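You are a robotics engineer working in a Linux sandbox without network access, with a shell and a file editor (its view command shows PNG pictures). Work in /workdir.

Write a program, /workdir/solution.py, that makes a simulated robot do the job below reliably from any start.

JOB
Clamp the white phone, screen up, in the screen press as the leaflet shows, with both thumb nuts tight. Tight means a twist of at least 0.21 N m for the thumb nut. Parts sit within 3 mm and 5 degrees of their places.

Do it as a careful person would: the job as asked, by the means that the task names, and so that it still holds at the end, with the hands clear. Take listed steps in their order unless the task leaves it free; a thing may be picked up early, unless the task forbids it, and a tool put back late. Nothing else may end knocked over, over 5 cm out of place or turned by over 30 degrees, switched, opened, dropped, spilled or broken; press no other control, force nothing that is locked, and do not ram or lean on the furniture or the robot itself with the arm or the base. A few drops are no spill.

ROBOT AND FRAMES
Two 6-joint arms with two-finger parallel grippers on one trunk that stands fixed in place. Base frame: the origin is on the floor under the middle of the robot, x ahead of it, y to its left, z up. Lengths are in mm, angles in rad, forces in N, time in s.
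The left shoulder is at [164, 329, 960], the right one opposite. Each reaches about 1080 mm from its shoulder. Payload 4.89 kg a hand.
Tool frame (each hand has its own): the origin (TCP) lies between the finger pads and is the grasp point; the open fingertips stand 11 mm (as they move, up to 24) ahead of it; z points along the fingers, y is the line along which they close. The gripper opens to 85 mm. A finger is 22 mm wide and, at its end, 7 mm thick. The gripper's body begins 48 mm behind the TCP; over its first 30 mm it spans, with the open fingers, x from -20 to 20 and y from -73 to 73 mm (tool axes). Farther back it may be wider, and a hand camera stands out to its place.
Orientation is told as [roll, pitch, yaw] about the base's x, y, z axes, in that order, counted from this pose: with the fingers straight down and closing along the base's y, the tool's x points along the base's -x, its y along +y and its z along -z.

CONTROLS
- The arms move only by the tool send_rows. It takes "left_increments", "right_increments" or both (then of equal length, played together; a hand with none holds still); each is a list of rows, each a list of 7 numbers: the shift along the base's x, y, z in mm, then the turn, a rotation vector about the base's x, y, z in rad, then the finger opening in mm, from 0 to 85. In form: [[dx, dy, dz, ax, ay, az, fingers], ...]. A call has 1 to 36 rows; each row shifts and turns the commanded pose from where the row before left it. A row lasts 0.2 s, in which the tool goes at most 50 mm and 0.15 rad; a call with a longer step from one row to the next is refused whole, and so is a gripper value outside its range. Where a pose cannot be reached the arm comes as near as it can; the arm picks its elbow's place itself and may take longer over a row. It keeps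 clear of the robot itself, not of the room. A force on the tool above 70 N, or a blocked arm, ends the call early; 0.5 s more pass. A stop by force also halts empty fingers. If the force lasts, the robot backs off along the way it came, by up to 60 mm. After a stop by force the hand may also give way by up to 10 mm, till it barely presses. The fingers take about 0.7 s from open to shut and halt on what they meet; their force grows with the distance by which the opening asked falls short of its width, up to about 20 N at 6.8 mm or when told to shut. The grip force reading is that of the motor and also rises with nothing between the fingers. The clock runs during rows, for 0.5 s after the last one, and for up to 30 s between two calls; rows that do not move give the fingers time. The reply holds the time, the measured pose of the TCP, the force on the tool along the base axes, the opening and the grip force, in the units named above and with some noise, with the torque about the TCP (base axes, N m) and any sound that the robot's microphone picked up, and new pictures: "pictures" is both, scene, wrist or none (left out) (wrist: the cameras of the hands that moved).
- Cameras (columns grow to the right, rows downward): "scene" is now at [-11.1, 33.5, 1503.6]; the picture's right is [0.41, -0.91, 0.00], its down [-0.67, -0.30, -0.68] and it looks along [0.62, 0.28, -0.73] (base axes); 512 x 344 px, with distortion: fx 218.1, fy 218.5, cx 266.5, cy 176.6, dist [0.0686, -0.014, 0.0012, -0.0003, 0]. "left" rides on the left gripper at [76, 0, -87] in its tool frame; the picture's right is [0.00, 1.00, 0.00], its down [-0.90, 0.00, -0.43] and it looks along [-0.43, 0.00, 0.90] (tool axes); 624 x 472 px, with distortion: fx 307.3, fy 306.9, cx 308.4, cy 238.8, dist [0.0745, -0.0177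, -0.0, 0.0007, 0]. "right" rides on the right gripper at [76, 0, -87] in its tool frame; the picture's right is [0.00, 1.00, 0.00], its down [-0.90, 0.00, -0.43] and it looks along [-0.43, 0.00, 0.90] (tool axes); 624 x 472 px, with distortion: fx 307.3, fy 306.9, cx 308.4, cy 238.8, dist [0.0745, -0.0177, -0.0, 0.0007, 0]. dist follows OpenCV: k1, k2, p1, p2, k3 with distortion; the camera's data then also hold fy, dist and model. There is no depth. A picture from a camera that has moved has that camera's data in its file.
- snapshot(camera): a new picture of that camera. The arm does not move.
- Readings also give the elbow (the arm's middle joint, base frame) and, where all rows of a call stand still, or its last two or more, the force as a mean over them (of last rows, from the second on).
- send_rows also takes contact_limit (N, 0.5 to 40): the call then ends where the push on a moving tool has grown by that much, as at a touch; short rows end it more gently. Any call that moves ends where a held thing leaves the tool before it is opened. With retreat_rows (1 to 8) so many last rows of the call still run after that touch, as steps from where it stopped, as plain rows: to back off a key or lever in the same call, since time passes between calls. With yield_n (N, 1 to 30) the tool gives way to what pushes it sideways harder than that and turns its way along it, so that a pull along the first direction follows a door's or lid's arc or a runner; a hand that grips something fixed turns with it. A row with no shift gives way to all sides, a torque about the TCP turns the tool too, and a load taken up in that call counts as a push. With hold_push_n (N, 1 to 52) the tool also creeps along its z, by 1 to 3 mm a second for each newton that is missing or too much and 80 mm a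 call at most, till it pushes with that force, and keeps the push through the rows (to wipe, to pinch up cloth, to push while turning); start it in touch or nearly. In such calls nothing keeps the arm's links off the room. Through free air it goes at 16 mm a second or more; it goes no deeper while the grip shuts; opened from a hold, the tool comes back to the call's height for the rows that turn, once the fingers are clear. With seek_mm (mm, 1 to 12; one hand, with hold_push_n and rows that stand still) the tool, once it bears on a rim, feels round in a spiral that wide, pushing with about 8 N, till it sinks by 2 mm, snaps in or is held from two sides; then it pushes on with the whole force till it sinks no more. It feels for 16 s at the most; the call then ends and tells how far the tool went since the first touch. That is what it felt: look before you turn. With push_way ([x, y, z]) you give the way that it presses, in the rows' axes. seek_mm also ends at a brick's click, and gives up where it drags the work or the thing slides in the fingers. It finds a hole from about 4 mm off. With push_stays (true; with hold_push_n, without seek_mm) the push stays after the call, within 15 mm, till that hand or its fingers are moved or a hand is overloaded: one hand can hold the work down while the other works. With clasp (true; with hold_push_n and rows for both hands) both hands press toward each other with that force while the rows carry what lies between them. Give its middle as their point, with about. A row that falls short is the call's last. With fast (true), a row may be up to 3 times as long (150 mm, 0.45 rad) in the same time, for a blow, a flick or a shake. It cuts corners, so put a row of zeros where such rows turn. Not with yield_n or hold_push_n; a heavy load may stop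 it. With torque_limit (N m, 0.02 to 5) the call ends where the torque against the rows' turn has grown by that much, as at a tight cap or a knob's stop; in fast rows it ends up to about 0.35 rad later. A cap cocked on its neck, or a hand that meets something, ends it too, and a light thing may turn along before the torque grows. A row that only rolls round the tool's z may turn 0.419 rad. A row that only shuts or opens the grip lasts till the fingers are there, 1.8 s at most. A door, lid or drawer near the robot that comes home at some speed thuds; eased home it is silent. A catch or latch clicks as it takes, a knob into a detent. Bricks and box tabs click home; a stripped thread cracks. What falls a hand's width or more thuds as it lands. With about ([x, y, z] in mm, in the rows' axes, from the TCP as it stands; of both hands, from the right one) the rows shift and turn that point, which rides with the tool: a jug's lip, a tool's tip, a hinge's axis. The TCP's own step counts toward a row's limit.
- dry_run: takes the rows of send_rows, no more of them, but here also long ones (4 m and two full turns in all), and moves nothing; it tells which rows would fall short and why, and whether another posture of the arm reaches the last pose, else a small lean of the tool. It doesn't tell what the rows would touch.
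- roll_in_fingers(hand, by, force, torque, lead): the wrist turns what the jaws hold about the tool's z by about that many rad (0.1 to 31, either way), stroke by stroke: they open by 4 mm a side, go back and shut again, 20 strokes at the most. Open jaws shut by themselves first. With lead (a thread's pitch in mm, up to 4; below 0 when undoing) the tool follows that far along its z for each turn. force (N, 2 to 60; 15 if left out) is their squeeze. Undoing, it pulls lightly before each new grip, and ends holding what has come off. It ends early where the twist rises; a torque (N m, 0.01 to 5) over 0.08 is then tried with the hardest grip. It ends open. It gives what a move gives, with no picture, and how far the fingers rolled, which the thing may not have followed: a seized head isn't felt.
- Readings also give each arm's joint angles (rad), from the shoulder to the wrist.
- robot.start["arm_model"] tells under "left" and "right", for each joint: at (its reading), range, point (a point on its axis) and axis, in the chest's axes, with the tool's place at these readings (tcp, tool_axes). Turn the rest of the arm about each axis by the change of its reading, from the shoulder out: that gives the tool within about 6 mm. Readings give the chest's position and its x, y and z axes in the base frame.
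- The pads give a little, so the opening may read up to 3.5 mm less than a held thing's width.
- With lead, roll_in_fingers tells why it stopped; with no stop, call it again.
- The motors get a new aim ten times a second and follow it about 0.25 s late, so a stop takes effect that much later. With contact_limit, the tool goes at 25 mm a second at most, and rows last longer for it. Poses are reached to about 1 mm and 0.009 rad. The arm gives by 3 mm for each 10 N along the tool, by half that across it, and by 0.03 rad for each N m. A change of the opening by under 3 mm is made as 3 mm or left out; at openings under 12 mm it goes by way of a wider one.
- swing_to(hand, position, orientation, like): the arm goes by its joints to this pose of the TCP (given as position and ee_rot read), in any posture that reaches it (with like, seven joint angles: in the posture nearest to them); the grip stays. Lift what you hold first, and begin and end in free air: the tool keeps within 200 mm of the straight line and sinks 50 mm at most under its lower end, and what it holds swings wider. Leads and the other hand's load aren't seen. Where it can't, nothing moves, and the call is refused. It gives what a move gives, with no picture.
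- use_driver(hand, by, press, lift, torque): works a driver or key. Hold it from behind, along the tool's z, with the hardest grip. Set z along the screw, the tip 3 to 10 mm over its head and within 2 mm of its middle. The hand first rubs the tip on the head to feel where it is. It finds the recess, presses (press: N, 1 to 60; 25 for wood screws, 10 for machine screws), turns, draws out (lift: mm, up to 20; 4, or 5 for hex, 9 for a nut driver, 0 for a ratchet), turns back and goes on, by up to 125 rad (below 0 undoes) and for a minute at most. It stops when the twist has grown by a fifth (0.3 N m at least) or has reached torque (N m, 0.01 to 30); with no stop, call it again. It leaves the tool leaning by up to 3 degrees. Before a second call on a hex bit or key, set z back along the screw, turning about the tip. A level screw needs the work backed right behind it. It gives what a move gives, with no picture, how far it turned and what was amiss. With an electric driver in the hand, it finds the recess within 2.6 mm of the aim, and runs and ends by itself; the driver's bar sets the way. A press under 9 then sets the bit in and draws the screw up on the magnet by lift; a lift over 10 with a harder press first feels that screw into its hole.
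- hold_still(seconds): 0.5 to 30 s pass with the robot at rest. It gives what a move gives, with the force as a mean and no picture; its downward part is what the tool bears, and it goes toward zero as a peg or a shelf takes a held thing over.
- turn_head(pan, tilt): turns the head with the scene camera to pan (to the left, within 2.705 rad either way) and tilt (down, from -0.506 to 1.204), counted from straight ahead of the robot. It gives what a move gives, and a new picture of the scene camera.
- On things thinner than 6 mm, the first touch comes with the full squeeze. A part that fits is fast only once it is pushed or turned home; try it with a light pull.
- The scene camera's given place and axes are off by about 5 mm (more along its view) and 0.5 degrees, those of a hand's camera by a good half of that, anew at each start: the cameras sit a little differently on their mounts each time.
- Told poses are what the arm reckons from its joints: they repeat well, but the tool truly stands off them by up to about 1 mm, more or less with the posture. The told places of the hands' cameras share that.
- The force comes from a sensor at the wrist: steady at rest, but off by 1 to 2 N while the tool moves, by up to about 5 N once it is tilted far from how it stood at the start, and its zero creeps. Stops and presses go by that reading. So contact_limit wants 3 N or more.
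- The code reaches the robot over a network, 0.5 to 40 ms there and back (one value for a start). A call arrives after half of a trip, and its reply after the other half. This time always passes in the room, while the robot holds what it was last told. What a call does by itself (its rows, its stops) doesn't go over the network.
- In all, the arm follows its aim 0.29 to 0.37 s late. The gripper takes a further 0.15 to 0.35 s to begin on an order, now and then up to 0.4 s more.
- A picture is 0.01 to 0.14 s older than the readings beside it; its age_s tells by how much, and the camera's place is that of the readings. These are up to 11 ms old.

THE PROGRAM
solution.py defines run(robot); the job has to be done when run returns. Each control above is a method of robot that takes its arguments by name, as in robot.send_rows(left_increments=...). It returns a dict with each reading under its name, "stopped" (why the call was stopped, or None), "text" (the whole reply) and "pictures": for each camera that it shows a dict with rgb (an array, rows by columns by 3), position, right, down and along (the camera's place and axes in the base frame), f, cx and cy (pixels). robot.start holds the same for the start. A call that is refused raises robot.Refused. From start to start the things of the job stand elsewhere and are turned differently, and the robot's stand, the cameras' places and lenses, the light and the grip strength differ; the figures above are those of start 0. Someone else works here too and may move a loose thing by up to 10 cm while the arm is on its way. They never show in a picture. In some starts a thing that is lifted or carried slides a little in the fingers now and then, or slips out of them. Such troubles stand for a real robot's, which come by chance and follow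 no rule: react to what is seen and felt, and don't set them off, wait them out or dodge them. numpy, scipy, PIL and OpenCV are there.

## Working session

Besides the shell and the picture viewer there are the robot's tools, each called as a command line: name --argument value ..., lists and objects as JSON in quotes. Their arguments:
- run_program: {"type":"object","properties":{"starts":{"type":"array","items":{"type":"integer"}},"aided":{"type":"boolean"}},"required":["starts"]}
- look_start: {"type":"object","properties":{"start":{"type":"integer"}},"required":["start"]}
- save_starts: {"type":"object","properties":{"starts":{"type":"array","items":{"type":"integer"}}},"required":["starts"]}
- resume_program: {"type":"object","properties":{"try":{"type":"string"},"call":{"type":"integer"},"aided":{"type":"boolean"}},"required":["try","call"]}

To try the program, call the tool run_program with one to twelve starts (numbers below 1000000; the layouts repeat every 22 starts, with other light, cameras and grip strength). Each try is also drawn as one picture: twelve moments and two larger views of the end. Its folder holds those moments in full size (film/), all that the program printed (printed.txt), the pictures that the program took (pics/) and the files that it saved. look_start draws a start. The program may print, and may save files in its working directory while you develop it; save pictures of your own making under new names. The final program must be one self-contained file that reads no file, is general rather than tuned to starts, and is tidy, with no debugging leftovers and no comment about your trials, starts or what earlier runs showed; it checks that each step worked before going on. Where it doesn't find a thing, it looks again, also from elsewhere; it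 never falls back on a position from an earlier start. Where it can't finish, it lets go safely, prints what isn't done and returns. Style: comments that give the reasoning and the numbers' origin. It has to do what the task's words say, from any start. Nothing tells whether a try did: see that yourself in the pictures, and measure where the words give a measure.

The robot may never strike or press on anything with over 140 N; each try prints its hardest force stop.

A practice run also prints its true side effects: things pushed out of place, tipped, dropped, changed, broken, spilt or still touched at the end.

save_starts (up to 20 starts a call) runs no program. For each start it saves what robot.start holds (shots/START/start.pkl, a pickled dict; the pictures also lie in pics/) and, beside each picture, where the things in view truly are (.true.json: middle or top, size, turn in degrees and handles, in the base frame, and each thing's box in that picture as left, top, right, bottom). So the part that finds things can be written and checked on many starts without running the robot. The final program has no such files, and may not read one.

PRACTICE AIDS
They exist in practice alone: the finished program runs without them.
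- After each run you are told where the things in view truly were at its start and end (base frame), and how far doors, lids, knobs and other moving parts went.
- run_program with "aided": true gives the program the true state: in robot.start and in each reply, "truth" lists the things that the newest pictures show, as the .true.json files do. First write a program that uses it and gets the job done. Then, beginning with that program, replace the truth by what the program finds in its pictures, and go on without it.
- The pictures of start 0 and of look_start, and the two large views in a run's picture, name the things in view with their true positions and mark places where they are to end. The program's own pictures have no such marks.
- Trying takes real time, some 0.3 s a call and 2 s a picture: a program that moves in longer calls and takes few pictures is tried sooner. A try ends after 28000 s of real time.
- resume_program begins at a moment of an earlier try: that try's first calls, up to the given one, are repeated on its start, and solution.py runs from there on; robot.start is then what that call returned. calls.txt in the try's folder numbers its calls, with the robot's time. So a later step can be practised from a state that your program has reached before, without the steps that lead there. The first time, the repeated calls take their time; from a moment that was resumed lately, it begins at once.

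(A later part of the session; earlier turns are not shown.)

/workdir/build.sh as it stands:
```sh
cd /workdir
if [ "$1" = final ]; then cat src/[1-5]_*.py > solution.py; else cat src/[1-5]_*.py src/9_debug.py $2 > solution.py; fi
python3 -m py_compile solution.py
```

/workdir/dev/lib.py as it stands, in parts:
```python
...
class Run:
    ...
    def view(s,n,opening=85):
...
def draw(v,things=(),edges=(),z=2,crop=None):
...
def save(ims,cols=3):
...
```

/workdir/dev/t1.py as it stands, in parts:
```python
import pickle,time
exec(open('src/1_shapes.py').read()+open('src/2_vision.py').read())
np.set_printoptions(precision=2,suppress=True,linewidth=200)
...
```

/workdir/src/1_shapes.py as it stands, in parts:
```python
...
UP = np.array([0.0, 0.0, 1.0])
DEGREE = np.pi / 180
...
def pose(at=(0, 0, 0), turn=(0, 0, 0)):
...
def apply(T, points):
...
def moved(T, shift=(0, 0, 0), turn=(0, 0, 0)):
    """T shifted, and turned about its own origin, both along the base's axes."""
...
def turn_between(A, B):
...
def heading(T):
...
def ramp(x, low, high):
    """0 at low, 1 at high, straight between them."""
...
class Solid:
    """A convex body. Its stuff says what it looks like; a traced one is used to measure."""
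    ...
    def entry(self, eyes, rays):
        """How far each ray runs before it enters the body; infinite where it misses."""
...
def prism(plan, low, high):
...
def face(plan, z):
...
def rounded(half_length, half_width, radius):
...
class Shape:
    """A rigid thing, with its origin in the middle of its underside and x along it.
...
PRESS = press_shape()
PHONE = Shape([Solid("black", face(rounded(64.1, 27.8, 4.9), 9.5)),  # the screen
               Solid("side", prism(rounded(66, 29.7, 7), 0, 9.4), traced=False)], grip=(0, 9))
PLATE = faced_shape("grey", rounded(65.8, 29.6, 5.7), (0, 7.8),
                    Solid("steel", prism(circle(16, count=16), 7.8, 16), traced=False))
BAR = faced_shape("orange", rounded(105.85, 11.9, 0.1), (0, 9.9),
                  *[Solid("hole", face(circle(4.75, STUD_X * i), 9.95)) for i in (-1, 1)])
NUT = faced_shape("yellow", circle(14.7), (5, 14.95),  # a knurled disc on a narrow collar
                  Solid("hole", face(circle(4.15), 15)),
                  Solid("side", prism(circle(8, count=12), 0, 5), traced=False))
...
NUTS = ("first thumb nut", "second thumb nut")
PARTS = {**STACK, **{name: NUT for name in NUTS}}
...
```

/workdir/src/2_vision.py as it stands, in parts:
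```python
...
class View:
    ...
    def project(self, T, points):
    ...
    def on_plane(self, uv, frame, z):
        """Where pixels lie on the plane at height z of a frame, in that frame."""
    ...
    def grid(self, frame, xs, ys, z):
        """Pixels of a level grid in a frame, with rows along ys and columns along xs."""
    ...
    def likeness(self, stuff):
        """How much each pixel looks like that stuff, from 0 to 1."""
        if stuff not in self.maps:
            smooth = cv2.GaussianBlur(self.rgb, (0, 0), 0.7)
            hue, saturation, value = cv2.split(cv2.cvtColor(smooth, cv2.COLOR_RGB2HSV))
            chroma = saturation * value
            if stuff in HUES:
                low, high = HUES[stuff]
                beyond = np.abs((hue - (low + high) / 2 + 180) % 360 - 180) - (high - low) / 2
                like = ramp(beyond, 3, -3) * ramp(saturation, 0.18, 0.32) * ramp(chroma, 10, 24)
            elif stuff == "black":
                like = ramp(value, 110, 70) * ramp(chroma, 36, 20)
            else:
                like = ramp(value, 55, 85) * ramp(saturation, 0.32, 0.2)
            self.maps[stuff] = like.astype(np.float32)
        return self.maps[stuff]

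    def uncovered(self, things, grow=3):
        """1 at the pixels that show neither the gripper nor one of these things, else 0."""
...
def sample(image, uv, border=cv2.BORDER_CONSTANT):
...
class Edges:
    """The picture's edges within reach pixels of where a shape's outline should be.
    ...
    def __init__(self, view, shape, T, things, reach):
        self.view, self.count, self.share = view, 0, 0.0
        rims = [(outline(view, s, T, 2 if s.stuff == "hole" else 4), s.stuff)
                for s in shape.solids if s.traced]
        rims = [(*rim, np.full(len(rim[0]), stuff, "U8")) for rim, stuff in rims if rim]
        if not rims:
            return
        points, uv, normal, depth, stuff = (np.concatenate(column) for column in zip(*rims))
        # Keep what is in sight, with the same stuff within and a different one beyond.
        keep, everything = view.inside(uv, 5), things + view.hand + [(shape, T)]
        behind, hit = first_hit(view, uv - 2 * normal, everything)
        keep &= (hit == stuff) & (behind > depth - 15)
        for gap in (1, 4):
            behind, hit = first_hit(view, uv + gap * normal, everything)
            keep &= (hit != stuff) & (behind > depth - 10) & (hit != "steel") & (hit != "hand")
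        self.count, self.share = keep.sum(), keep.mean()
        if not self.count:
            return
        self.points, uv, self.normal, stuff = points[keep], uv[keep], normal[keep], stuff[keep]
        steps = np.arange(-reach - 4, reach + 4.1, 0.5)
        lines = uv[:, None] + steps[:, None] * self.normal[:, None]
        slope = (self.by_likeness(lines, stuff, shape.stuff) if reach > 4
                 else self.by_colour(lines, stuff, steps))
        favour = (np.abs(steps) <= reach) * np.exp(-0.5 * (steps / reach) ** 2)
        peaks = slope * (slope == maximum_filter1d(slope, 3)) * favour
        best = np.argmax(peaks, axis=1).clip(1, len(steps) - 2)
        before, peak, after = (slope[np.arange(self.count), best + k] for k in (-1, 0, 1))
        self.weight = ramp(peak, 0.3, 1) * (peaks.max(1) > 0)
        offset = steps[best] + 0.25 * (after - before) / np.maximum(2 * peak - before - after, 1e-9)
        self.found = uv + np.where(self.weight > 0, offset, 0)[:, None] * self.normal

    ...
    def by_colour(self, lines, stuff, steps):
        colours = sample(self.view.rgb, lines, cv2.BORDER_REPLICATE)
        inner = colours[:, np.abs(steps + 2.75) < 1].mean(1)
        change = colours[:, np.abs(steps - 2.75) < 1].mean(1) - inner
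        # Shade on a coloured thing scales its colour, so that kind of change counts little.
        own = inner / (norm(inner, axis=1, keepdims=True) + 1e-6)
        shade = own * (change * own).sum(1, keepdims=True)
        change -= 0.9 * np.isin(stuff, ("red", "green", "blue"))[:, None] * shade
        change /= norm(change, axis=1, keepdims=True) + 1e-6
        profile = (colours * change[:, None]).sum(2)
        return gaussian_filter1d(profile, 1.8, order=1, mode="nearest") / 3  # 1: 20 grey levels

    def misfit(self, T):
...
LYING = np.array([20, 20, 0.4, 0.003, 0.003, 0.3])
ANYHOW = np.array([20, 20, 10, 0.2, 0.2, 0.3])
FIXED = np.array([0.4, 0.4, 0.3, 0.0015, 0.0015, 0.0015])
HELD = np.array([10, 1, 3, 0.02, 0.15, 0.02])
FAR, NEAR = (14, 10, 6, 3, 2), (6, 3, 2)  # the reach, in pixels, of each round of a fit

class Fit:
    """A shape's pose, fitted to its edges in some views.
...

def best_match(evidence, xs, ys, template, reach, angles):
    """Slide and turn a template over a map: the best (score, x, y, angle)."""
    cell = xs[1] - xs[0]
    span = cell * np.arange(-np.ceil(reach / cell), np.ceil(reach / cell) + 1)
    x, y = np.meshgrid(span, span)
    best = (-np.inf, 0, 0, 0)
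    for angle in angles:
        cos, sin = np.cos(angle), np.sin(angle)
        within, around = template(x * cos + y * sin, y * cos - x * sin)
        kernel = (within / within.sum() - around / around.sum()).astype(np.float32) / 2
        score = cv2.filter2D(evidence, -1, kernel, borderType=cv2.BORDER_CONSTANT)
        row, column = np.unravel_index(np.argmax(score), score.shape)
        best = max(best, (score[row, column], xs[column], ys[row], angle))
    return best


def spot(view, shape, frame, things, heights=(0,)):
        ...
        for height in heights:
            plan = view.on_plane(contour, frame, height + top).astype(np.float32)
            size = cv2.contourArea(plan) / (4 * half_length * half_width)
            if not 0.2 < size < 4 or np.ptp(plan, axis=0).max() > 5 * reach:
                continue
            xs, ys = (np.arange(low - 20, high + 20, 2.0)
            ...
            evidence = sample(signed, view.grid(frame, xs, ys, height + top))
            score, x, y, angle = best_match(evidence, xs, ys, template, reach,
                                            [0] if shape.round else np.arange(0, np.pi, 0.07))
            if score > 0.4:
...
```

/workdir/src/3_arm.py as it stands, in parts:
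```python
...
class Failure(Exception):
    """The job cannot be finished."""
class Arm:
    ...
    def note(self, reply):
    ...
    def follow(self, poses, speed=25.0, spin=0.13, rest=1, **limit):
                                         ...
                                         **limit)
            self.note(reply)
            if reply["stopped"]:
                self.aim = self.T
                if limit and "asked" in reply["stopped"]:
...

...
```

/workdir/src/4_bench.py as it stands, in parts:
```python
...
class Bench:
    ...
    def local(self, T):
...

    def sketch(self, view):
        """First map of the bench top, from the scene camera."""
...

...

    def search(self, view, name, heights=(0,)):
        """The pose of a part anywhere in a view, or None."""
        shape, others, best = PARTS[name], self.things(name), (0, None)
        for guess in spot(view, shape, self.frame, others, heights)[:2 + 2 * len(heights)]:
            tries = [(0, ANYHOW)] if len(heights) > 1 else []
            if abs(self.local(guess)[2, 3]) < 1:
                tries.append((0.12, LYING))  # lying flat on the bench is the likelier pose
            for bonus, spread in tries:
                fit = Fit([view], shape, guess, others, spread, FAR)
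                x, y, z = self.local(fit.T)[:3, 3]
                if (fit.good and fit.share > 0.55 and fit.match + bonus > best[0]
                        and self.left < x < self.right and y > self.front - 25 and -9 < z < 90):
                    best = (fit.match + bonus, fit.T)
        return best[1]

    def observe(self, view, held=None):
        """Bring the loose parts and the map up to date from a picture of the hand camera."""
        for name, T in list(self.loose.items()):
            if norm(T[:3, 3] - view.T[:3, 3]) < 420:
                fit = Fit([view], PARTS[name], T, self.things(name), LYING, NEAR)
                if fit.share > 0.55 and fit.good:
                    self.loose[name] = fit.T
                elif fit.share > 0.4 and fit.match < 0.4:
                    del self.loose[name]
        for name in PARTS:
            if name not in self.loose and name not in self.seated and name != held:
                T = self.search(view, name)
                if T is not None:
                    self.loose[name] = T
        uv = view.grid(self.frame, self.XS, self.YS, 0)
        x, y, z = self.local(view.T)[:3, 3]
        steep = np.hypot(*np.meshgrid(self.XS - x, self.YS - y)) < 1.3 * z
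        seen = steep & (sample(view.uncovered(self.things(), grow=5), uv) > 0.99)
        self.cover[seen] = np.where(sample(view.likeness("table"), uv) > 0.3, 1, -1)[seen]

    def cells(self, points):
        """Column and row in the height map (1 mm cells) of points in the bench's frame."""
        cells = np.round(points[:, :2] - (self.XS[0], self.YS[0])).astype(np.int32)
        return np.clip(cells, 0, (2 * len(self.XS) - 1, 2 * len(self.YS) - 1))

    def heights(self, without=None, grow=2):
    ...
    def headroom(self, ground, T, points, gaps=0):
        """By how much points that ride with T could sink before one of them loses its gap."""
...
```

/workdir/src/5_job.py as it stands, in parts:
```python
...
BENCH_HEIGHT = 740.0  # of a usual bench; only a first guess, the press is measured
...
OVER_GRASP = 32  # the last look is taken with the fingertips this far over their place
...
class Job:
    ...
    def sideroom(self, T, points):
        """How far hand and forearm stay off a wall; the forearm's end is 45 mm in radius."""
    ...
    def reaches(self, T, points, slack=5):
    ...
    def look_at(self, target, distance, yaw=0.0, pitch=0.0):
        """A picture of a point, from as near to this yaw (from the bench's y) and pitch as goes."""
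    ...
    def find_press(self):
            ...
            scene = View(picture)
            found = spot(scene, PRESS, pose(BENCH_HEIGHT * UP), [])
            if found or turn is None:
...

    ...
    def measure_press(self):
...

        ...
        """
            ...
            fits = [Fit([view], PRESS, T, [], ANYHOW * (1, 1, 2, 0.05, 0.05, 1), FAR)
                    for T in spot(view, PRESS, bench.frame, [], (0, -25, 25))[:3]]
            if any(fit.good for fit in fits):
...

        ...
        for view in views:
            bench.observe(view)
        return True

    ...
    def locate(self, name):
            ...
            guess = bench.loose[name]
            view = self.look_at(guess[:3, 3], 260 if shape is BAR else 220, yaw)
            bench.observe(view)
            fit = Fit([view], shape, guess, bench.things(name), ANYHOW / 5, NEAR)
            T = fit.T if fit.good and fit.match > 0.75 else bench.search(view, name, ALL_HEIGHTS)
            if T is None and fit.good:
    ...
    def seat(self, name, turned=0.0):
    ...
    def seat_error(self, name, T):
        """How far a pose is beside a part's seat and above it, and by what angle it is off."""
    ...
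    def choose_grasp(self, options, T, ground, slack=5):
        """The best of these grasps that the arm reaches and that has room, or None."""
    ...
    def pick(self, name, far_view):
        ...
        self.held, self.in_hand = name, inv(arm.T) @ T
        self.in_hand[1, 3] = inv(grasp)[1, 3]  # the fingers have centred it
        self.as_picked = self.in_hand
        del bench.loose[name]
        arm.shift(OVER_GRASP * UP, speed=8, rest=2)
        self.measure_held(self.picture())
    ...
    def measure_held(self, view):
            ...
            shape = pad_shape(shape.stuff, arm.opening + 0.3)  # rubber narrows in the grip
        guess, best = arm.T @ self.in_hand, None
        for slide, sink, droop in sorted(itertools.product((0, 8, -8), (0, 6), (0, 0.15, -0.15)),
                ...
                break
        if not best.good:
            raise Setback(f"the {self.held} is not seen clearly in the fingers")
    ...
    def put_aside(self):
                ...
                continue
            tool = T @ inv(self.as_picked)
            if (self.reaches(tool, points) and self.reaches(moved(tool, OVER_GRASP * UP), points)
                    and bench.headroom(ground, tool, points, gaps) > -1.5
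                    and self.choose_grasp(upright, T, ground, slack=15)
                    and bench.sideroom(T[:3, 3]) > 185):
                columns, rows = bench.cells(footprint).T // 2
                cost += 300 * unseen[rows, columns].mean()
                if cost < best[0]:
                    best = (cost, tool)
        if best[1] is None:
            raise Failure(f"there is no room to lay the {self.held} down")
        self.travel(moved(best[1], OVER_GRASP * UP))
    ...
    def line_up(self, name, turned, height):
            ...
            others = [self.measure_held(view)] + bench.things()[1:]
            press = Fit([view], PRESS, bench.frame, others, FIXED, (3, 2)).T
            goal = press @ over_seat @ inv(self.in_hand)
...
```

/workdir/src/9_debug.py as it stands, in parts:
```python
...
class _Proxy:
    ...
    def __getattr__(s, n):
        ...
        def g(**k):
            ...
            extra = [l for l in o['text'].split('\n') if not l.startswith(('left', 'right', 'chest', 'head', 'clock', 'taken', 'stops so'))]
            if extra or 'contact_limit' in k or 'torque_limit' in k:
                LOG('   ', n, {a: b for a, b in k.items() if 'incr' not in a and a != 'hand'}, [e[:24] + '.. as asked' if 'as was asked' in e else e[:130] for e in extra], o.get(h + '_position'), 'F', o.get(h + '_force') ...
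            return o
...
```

```bash
cd /workdir && python3 - <<'E'
s=open('src/1_shapes.py').read()
a=s.index("PHONE = Shape"); b=s.index("PLATE = faced")
s=s[:a]+'''PHONE = Shape([Solid("neutral", face(rounded(66, 29.35, 6.8), 9.4)),  # the white rim
               Solid("screen", face(rounded(64.1, 27.8, 4.9), 9.5)),
               Solid("side", prism(rounded(66, 29.7, 7), 0, 9.3), traced=False)], grip=(0, 9))
'''+s[b:]
open('src/1_shapes.py','w').write(s)

s=open('src/2_vision.py').read()
s=s.replace('''            else:
                like = ramp(value, 55, 85) * ramp(saturation, 0.32, 0.2)
''','''            elif stuff == "grey":
                like = ramp(value, 55, 85) * ramp(saturation, 0.32, 0.2)
            else:  # neutral: the phone's screen is black, or white where it mirrors a lamp
                like = np.maximum(self.likeness("black"), ramp(saturation, 0.32, 0.2))
''')
s=s.replace('''                for s in shape.solids if s.traced]
''','''                for s in shape.solids if s.traced and (reach < 4 or s.stuff != "screen")]
''')
s=s.replace('''        keep &= (hit == stuff) & (behind > depth - 15)
''','''        keep &= ((hit == stuff) | (hit == "screen") & (stuff == "neutral")) & (behind > depth - 15)
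        glare = sample(view.rgb, (uv - 3 * normal)[None])[0, :, 0] > 100
        keep &= ~(glare & (stuff == "screen"))
''')
s=s.replace('''        self.count, self.share = keep.sum(), keep.mean()
''','''        self.count, self.share = keep.sum(), keep[stuff != "screen"].mean()
''')
s=s.replace('''        change /= norm(change, axis=1, keepdims=True) + 1e-6
''','''        change /= norm(change, axis=1, keepdims=True) + 1e-6
        # The phone's rim is too thin to take its colour; it has more red than all around it.
        change[stuff == "screen"], change[stuff == "neutral"] = (1, 0, 0), (-1, 0, 0)
''')
a=s.index("def best_match")
s=s[:a]+'''def matches(evidence, seen, xs, ys, template, reach, angles):
    """Slide and turn a template over a map: the peaks as (score, x, y, angle), best first.

    A perfect match scores 1, and still does with a quarter of it hidden.
    """
    cell = xs[1] - xs[0]
    span = cell * np.arange(-np.ceil(reach / cell), np.ceil(reach / cell) + 1)
    x, y = np.meshgrid(span, span)
    best, turned = np.zeros_like(evidence), np.zeros_like(evidence)
    for angle in angles:
        cos, sin = np.cos(angle), np.sin(angle)
        within, around = template(x * cos + y * sin, y * cos - x * sin)
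        kernel = (within / within.sum() - around / around.sum()).astype(np.float32) / 2
        total, share = (cv2.filter2D(image, -1, k, borderType=cv2.BORDER_CONSTANT)
                        for image, k in ((evidence, kernel), (seen, np.abs(kernel))))
        score = total / np.maximum(share, 0.75)
        turned[score > best], best = angle, np.maximum(best, score)
    rows, columns = np.nonzero((best == cv2.dilate(best, np.ones((13, 13)))) & (best > 0.3))
    return sorted(zip(best[rows, columns], xs[columns], ys[rows], turned[rows, columns]))[::-1]


def spot(view, shape, frame, things, heights=(0,), least=0.6):
    """Rough poses at which a shape may lie level at these heights of a frame, best first."""
    free, like = view.uncovered(things), view.likeness(shape.stuff)
    pixels = 3 * np.argwhere((cv2.erode(like, np.ones((3, 3))) * free)[::3, ::3] > 0.5)[:, ::-1]
    half_length, half_width, top = shape.face
    eye = apply(inv(frame), view.T[:3, 3])

    def template(x, y):
        beyond = (np.hypot(x, y) - half_length if shape.round
                  else np.maximum(np.abs(x) - half_length, np.abs(y) - half_width))
        return (beyond < 0) & (beyond > -10), (beyond > 2) & (beyond < 10)

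    found = []
    for height in heights if len(pixels) else ():
        plan = view.on_plane(pixels, frame, height + top)
        plan = plan[norm(plan - eye[:2], axis=1) < 1.8 * (eye[2] - height)]  # not too flat a view
        if len(plan):
            xs, ys = (np.arange(low - 30, high + 30, 2.5)
                      for low, high in zip(plan.min(0), plan.max(0)))
            uv = view.grid(frame, xs, ys, height + top)
            peaks = matches(sample((2 * like - 1) * free, uv), sample(free, uv), xs, ys, template,
                            np.hypot(half_length, half_width) + 12,
                            [0] if shape.round else np.arange(0, np.pi, 4 / half_length))
            found += [(score, frame @ pose((x, y, height), angle * UP))
                      for score, x, y, angle in peaks if score > least]
    return [T for _, T in sorted(found, key=lambda entry: -entry[0])]


def darkness(view, T, things):
    """The darkest fifth of the phone's or plate's face at T against the bench; NaN if hidden.

    Both are of one size. The plate gives 0.65 or more, the screen 0.3 or less unless it glares.
    """
    uv = view.grid(T, np.linspace(-58, 58, 20), np.linspace(-23, 23, 9), 9)
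    free, bench = sample(view.uncovered(things), uv) > 0.99, view.likeness("table") > 0.5
    if free.mean() < 0.4 or not bench.any():
        return np.nan
    value = view.rgb.max(2)
    return np.percentile(sample(value, uv)[free], 20) / np.median(value[bench])
'''
open('src/2_vision.py','w').write(s)

s=open('src/4_bench.py').read()
a=s.index("        score, x, y, angle = best_match"); b=s.index("    def sketch")
s=s[:a]+'''        for _, x, y, angle in matches(total / np.maximum(seen, 1), np.minimum(seen, 1), self.XS, ys,
                                      template, 250, np.arange(-30, 31, 1.5) * DEGREE)[:1]:
            self.leaflet = self.frame @ pose((x, y, 0), angle * UP)

'''+s[b:]
a=s.index("    def search(self"); b=s.index("    def cells(self")
s=s[:a]+'''    def search(self, view, name, heights=(0,)):
        """The pose of a part anywhere in a view, or None."""
        shape, others, best = PARTS[name], self.things(name), (0, None)
        guesses = [T for T in spot(view, shape, self.frame, others, heights) if self.may_hold(T)]
        if shape is PHONE:
            guesses = [T for T in guesses[:30] if darkness(view, T, others) < 0.4]
        elif shape is PLATE:
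            guesses = [T for T in guesses[:30] if darkness(view, T, others) > 0.5]
        for guess in guesses[:1 + 2 * len(heights)]:
            tries = [(0, ANYHOW)] if len(heights) > 1 else []
            if abs(self.local(guess)[2, 3]) < 1:
                tries.append((0.08, LYING))  # lying flat on the bench is the likelier pose
            for bonus, spread in tries:
                fit = Fit([view], shape, guess, others, spread, FAR)
                if (fit.good and fit.share > 0.55 and fit.match + bonus > best[0]
                        and self.may_hold(fit.T)):
                    best = (fit.match + bonus, fit.T)
        return best[1]

    def may_hold(self, T):
        x, y, z = self.local(T)[:3, 3]
        return self.left < x < self.right and y > self.front - 25 and -9 < z < 90

    def observe(self, view):
        """Bring the loose parts and the map up to date from a picture of the hand camera."""
        for name, T in list(self.loose.items()):
            if norm(T[:3, 3] - view.T[:3, 3]) < 420:
                shape, others = PARTS[name], self.things(name)
                fit = Fit([view], shape, T, others, LYING, NEAR)
                if (fit.share > 0.4 and fit.match < 0.45
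                        or shape is PLATE and darkness(view, T, others) < 0.3):
                    del self.loose[name]
                elif fit.share > 0.55 and fit.good:
                    self.loose[name] = fit.T
        for name in PARTS:
            if name not in self.loose and name not in self.seated:
                T = self.search(view, name)
                if T is not None:
                    self.loose[name] = T
        uv = view.grid(self.frame, self.XS, self.YS, 0)
        x, y, z = self.local(view.T)[:3, 3]
        steep = np.hypot(*np.meshgrid(self.XS - x, self.YS - y)) < 1.3 * z
        in_view, beside_parts, seen = (
            steep & (sample(view.uncovered(things, grow=5), uv) > 0.99)
            for things in ([], [(PARTS[name], T) for name, T in self.loose.items()], self.things()))
        self.cover[in_view & ~beside_parts & (self.cover < 0)] = 0  # a known part covered it
        self.cover[seen] = np.where(sample(view.likeness("table"), uv) > 0.3, 1, -1)[seen]

'''+s[b:]
open('src/4_bench.py','w').write(s)
E
time python3 dev/t7.py 016_start{0,1,4,7,11,14}; time python3 dev/t3.py | cut -d' ' -f1,6- | cut -c1-110; python3 dev/t6.py phone 016_start{0,1,7}
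```

```text
016_start0 368.0 -270.0 green pad [685. 662. 739.]; red pad [879. 298. 740.]; first thu [580. 572. 740.]; second th [593. 449. 740.]; pressure  [810. 208. 740.]; bridge ba [625. 282. 740.]; phone [465. 523. 740.]
016_start1 370.0 -270.0 green pad [850.   1. 740.]; red pad [ 820. -465.  740.]; pressure  [ 763. -303.  740.]; first thu [ 953. -104.  740.]; second th [ 739. -171.  740.]; phone [715. -61. 740.]; bridge ba [ 642. -210.  740.]
016_start4 370.0 -270.0 green pad [876. -30. 740.]; red pad [ 870. -452.  740.]; first thu [ 980. -132.  740.]; second th [ 966. -184.  740.]; phone [ 723. -155.  740.]; pressure  [ 732. -421.  740.]; bridge ba [644. -86. 740.]
016_start7 368.0 -270.0 green pad [904. -66. 739.]; phone [742. -22. 740.]; red pad [ 958. -480.  739.]; first thu [ 782. -171.  740.]; second th [ 773. -277.  740.]; pressure  [ 718. -426.  739.]; bridge ba [ 690. -223.  740.]
0 left [750. 498. 740.] [  0.   0. -47.] leaf [-68. 198.   0.] [ 0.  0. -2.] -2000 374.0 -272.0
1 right [ 857. -221.  740.] [  0.   0. -92.] leaf [-80. 180.   0.] [0. 0. 6.] -2000 370.0 -270.0
2 right [ 850. -255.  740.] [  0.   0. -90.] leaf [-110.  162.    0.] [0. 0. 2.] -2000 362.0 -262.0
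3 right [ 869. -211.  740.] [  0.   0. -90.] leaf [ 90. 180.   0.] [0. 0. 8.] -2000 364.0 -268.0
4 right [ 857. -206.  740.] [  0.   0. -92.] leaf [ 44. 168.   0.] [0. 0. 2.] -2000 368.0 -266.0
5 right [ 864. -308.  740.] [  0.   0. -92.] leaf [-44. 134.   0.] [ 0.  0. -0.] -2000 366.0 -272.0
6 right [ 866. -218.  740.] [  0.   0. -90.] leaf [114. 146.   0.] [0. 0. 9.] -2000 366.0 -268.0
7 right [ 869. -204.  740.] [  0.   0. -90.] leaf [ 30. 172.   0.] [ 0.  0. -5.] -2000 368.0 -268.0
8 right [ 929. -226.  740.] [  0.   0. -90.] leaf [-44. 144.   0.] [ 0.  0. -6.] -2000 374.0 -270.0
9 right [ 871. -315.  740.] [  0.   0. -90.] leaf [ 64. 182.   0.] [ 0.  0. -3.] -2000 370.0 -272.0
10 right [ 851. -220.  740.] [  0.   0. -88.] leaf [96. 74.  0.] [  0.   0. -15.] -2000 368.0 -268.0
11
016_start0 60 P [-1.56  0.71  0.96] [-0.08 -0.06  0.07] 0.84 0.84
016_start0 62   [-1.75  0.73  0.99] [-0.32 -0.12  0.11] 0.86 0.83
016_start0 65   [-1.19  0.73  0.9 ] [-0.11  0.02  0.09] 0.87 0.84
016_start1 58 P [0.26 0.21 0.6 ] [ 0.03  0.08 -0.15] 0.87 0.84
016_start1 60   [0.85 0.21 0.75] [-0.02  0.3  -0.16] 0.83 0.84
016_start1 64   [0.4  0.2  0.66] [-0.01  0.17 -0.16] 0.91 0.84
016_start7 63 P [1.1  0.38 0.58] [-0.24  0.13 -0.04] 0.91 0.83
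016_start7 65   [1.05 0.37 0.7 ] [-0.39  0.06 -0.  ] 0.73 0.84
016_start7 68   [6.22 0.78 2.09] [-0.12  2.25 -0.62] 0.71 0.82Traceback (most recent call last):
  File "/workdir/dev/t7.py", line 6, in <module>
    b.frame=facing_away(spot(sc, PRESS, pose(BENCH_HEIGHT * UP), [])[0]); b.sketch(sc); b.frame=r.frame
                        ~~~~~~~~~~~~~~~~~~~~~~~~~~~~~~~~~~~~~~~~~~~~^^^
IndexError: list index out of range

real	0m19.736s
user	0m23.948s
sys	0m0.693s
Traceback (most recent call last):
  File "/workdir/dev/t3.py", line 11, in <module>
    st=pickle.load(open(f'shots/{n}/start.pkl','rb')); j=Job(R(st)); print(n,end=' '); j.find_press(); b=j.bench
                                                                                       ~~~~~~~~~~~~^^
  File "<string>", line 939, in find_press
AttributeError: 'R' object has no attribute 'turn_head'

real	0m11.210s
user	0m12.630s
sys	0m0.259s
```

```bash
cd /workdir && python3 - <<'E'
s=open('src/2_vision.py').read()
s=s.replace("shape.stuff) if reach > 4\n","shape.stuff) if reach > 4 and shape is not PHONE\n")
s=s.replace("HELD = np.array([10, 1, 3, 0.02, 0.15, 0.02])","HELD = np.array([10, 1, 3, 0.015, 0.15, 0.02])\nON_STUD = np.array([0.3, 0.3, 5, 0.005, 0.005, 0.005])")
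s=s.replace("FAR, NEAR = (14, 10, 6, 3, 2), (6, 3, 2)  # the reach, in pixels, of each round of a fit","FAR, NEAR, FINE = (14, 10, 6, 3, 2), (6, 3, 2), (3, 2)  # the reach of each round, in pixels")
open('src/2_vision.py','w').write(s)
s=open('src/5_job.py').read()
s=s.replace("found = spot(scene, PRESS, pose(BENCH_HEIGHT * UP), [])","found = spot(scene, PRESS, pose(BENCH_HEIGHT * UP), [], least=0.35)")
s=s.replace("for T in spot(view, PRESS, bench.frame, [], (0, -25, 25))[:3]]","for T in spot(view, PRESS, bench.frame, [], (0, -25, 25), least=0.35)[:3]]")
s=s.replace("FIXED, (3, 2))","FIXED, FINE)")
a=s.index("        guess, best = arm.T @ self.in_hand, None"); b=s.index("        if not best.good:")
s=s[:a]+'''        # Between flat fingers it can only slide along them and pivot about the line joining them.
        slid = inv(self.as_picked) @ self.in_hand
        guess = arm.T @ self.as_picked @ pose(slid[:3, 3], turn_between(np.eye(4), slid))
        guess[:3, 3] += arm.T[:3, 1] * (self.as_picked - self.in_hand)[1, 3]
        pivot = turn_between(self.as_picked, self.in_hand) * (0, 1, 0)
        guess[:3, :3] = (arm.T @ pose(turn=pivot) @ self.as_picked)[:3, :3]
        best = Fit([view], shape, guess, [], HELD, FINE)
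        for slide, sink, droop in sorted(itertools.product((0, 8, -8), (0, 6), (0, 0.15, -0.15)),
                                         key=np.count_nonzero):
            fit = Fit([view], shape, guess @ pose((slide, 0, -sink), (0, droop, 0)), [], HELD, FAR)
            if fit.good and fit.match > best.match + 0.03:
                best = fit
            if best.good and best.match > 0.75:
                break
'''.replace('''        slid = inv(self.as_picked) @ self.in_hand
        guess = arm.T @ self.as_picked @ pose(slid[:3, 3], turn_between(np.eye(4), slid))
        guess[:3, 3] += arm.T[:3, 1] * (self.as_picked - self.in_hand)[1, 3]
        pivot = turn_between(self.as_picked, self.in_hand) * (0, 1, 0)
        guess[:3, :3] = (arm.T @ pose(turn=pivot) @ self.as_picked)[:3, :3]
''','''        guess = arm.T @ moved(self.as_picked, (self.in_hand - self.as_picked)[:3, 3] * (1, 0, 1),
                              turn_between(self.as_picked, self.in_hand) * (0, 1, 0))
''')+s[b:]
# a round part's own x is laid along the fingers
s=s.replace('''        self.in_hand[1, 3] = inv(grasp)[1, 3]  # the fingers have centred it
''','''        self.in_hand[1, 3] = inv(grasp)[1, 3]  # the fingers have centred it
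        if shape.round:  # so that, as with the other parts, its own y joins the fingers
            self.in_hand = self.in_hand @ pose(turn=heading(grasp) * UP)
''')
open('src/5_job.py','w').write(s)
E
python3 dev/t7.py 016_start{0,1,7,11,14} | grep -o "phone[^;]*"; python3 dev/t3.py | cut -d' ' -f1,6- | cut -c1-110 | tail -11; python3 dev/t6.py phone 016_start{0,1,7};  python3 dev/t6.py plate 011_start10 016_start{0,1,7}
```

```text
phone [465. 523. 740.]
phone [715. -61. 740.]
phone [742. -22. 740.]
11 right [ 931. -269.  740.] [  0.   0. -92.] leaf [102. 142.   0.] [0. 0. 6.] -2000 382.0 -276.0
12 right [ 863. -214.  740.] [  0.   0. -88.] leaf [ 66. 170.   0.] [0. 0. 9.] -2000 372.0 -272.0
13 right [ 879. -218.  740.] [  0.   0. -88.] leaf [-100.  158.    0.] [ 0.  0. -5.] -2000 376.0 -278.0
14 right [ 861. -204.  740.] [  0.   0. -90.] leaf [ 70. 184.   0.] [0. 0. 8.] -2000 368.0 -268.0
15 left [708. 482. 740.] [  0.   0. -47.] leaf [-14. 136.   0.] [ 0.  0. -3.] -2000 356.0 -260.0
16 right [ 866. -253.  740.] [  0.   0. -90.] leaf [ 94. 146.   0.] [ 0.  0. -3.] -2000 370.0 -270.0
17 right [ 868. -214.  740.] [  0.   0. -92.] leaf [-14. 186.   0.] [0. 0. 6.] -2000 376.0 -272.0
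18 right [ 869. -222.  740.] [  0.   0. -90.] leaf [-32. 188.   0.] [ 0.  0. -2.] -2000 366.0 -268.0
19 right [ 860. -307.  740.] [  0.   0. -92.] leaf [-28. 208.   0.] [0. 0. 6.] -2000 370.0 -270.0
20 right [ 835. -201.  740.] [  0.   0. -90.] leaf [ 52. 154.   0.] [0. 0. 3.] -2000 360.0 -262.0
21 right [ 855. -224.  740.] [  0.   0. -90.] leaf [ -4. 196.   0.] [ 0.  0. -6.] -2000 370.0 -266.0
016_start0 60 P [-0.85  0.72  0.83] [-0.15  0.2   0.08] 0.91 0.84
016_start0 62   [-1.16  0.73  0.88] [-0.11  0.06  0.1 ] 0.86 0.84
016_start0 65   [-1.2   0.73  0.9 ] [-0.04  0.04  0.09] 0.86 0.84
016_start1 58 P [-0.23  0.2   0.5 ] [ 0.02 -0.11 -0.15] 0.87 0.84
016_start1 60   [-0.24  0.21  0.54] [-0.01 -0.08 -0.17] 0.87 0.83
016_start1 64   [-0.25  0.2   0.53] [-0.01 -0.08 -0.16] 0.88 0.84
016_start7 63 P [0.11 0.36 0.39] [-0.19 -0.28 -0.02] 1.00 0.83
016_start7 65   [0.17 0.36 0.51] [-0.33 -0.28  0.  ] 0.89 0.83
016_start7 68   [0.2  0.36 0.51] [-0.31 -0.27  0.01] 0.89 0.83
011_start10 112 P [ 0.3  -0.12 -0.34] [ 0.03 -0.56  0.13] 0.89 0.84
011_start10 114   [-0.13  0.03 -4.  ] [ 0.04 -0.49 -0.03] 0.93 0.86
011_start10 116   [-0.08  0.07 -4.09] [ 0.04 -0.54 -0.01] 0.93 0.86
011_start10 117   [-0.08  0.07 -4.09] [ 0.03 -0.54 -0.  ] 0.93 0.86
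011_start10 121   [-0.12  0.05 -4.01] [ 0.04 -0.5  -0.06] 0.87 0.86
016_start0 249 P [-0.04 -0.55  0.21] [-0.17  0.52  0.07] 0.97 0.84
016_start0 251   [-0.04 -0.62  0.01] [ 0.    0.7  -0.03] 0.97 0.84
016_start0 257   [ 0.01 -0.62  0.14] [ 0.05  0.63 -0.06] 0.98 0.84
016_start1 126 P [ 0.32 -0.27 -0.05] [ 0.07 -0.56 -0.05] 0.99 0.84
016_start1 128   [ 0.16 -0.26  0.2 ] [ 0.03 -0.42 -0.05] 0.99 0.84
016_start1 131   [ 0.1  -0.23  0.28] [ 0.08 -0.38 -0.04] 1.00 0.84
016_start7 117 P [-0.13 -0.51 -0.18] [ 0.1  -0.25  0.23] 1.00 0.84
016_start7 119   [-0.28 -0.47  0.  ] [ 0.02 -0.19  0.2 ] 0.99 0.84
016_start7 123   [-0.34 -0.48  0.06] [-0.04 -0.17  0.18] 1.00 0.84Traceback (most recent call last):
  File "/workdir/dev/t7.py", line 6, in <module>
    b.frame=facing_away(spot(sc, PRESS, pose(BENCH_HEIGHT * UP), [])[0]); b.sketch(sc); b.frame=r.frame
                        ~~~~~~~~~~~~~~~~~~~~~~~~~~~~~~~~~~~~~~~~~~~~^^^
IndexError: list index out of range
```

```bash
cd /workdir && sed -i 's/pose(BENCH_HEIGHT \* UP), \[\])/pose(BENCH_HEIGHT * UP), [], least=.35)/' dev/t7.py && cat > dev/t10.py <<'E'
exec(open('/workdir/dev/lib.py').read())
cal=pickle.load(open('dev/cal.pkl','rb')); ims=[]
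for d,ns in (('011_start10',(260,)),('016_start14',(184,197,213))):
  r=Run(d); r.frame,r.cam=cal[d]; th=[(PRESS,r.frame),(BAR,r.frame@pose((0,0,53.3)))]
  for n in ns:
    v=r.view(n)
    for x in (-90,90)[:2 if n==260 else 1]:
        fs=[Fit([v],NUT,r.frame@pose((x,0,z)),th,ON_STUD,NEAR) for z in (62,66,70,74)]
        print(d,n,[f'{(inv(r.frame)@f.T)[:3,3]} {f.match:.2f}' for f in fs]); f=max(fs,key=lambda f:f.match)
        c=(v.project(f.T,[(0,0,10)])[0]-45).astype(int); ims.append(draw(v,[],[Edges(v,NUT,f.T,th,2)],z=3,crop=(*c,*(c+90))))
save(ims,5)
E
python3 dev/t10.py
```

```text
011_start10 260 ['[-90.06  -0.03  63.81] 1.00', '[-90.06  -0.04  63.83] 1.00', '[-90.05  -0.05  63.85] 1.00', '[-89.99   0.02  76.86] 0.22']
011_start10 260 ['[89.92  0.04 63.98] 1.00', '[89.91  0.04 64.  ] 1.00', '[89.91  0.03 64.02] 1.00', '[89.95  0.03 77.2 ] 0.34']
016_start14 184 ['[-90.1    0.07  70.4 ] 1.00', '[-90.1    0.03  70.56] 1.00', '[-90.1   -0.    70.73] 1.00', '[-90.11  -0.04  70.89] 1.00']
016_start14 197 ['[-90.02   0.04  66.79] 0.97', '[-90.02  -0.    67.  ] 0.97', '[-90.02  -0.04  67.21] 0.97', '[-90.02  -0.08  67.42] 0.97']
016_start14 213 ['[-90.06  -0.04  62.94] 0.98', '[-90.06  -0.08  63.12] 0.98', '[-90.06  -0.12  63.31] 0.98', '[-90.06  -0.15  63.49] 0.98']
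```

View /workdir/view/a.png

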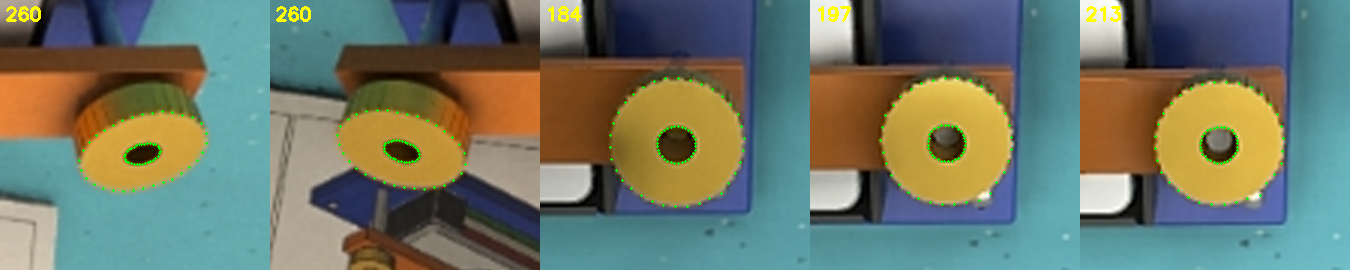

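```bash
cd /workdir && python3 - <<'E'
s=open('src/3_arm.py').read()
s=s.replace('''        self.note(reply)
        self.aim, self.fingers = self.T, float(np.clip(self.opening, 0, 85))
''','''        self.note(self.robot.hold_still(seconds=0.5))
        self.aim, self.fingers = self.T, float(np.clip(self.opening, 0, 85))
''')
open('src/3_arm.py','w').write(s)
s=open('src/5_job.py').read()
s=s.replace('''            view = self.look_at(guess[:3, 3], 260 if shape is BAR else 220, yaw)
            bench.observe(view)
            fit = Fit([view], shape, guess, bench.things(name), ANYHOW / 5, NEAR)
''','''            # A nut on its stud can only be higher or lower, which shows best from the side.
            on_stud = name in NUTS and self.seat_error(name, guess)[0] < 5
            view = self.look_at(guess[:3, 3], 260 if shape is BAR else 220, yaw, 0.45 * on_stud)
            bench.observe(view)
            if on_stud:
                fit = max((Fit([view], NUT, moved(self.seat(name), z * UP), bench.things(name),
                               ON_STUD) for z in (0, 5, 10)), key=lambda fit: fit.match)
                fit = Fit([view], NUT, fit.T, bench.things(name), ON_STUD, FINE)
            else:
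                fit = Fit([view], shape, guess, bench.things(name), ANYHOW / 5)
''')
s=s.replace("bench.observe(view, held", "bench.observe(view")
a=s.index("            tool = T @ inv(self.as_picked)"); b=s.index("        if best[1] is None:\n            raise Failure(f\"there is no room to lay")
s=s[:a]+'''            tool = T @ inv(self.as_picked)
            if (self.reaches(tool, points) and self.reaches(moved(tool, OVER_GRASP * UP), points)
                    and bench.headroom(ground, tool, points, gaps) > -1.5):
                columns, rows = bench.cells(footprint).T // 2
                cost += 300 * unseen[rows, columns].mean()
                cost += 1000 * (not self.choose_grasp(upright, T, ground, slack=25))
                cost += 5 * max(0, 185 - bench.sideroom(T[:3, 3]))
                if cost < best[0]:
                    best = (cost, tool)
'''+s[b:]
open('src/5_job.py','w').write(s)
s=open('src/9_debug.py').read()
s=s.replace("o.get(h + '_position'), 'F'","o.get(h + '_position'), o.get(h + '_ee_rot') if n != 'send_rows' else '', 'F'")
s=s.replace("if extra or 'contact_limit' in k or 'torque_limit' in k:","if extra or 'contact_limit' in k or n == 'hold_still':")
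open('src/9_debug.py','w').write(s)
E
sh build.sh
```

```text
(no output)
```

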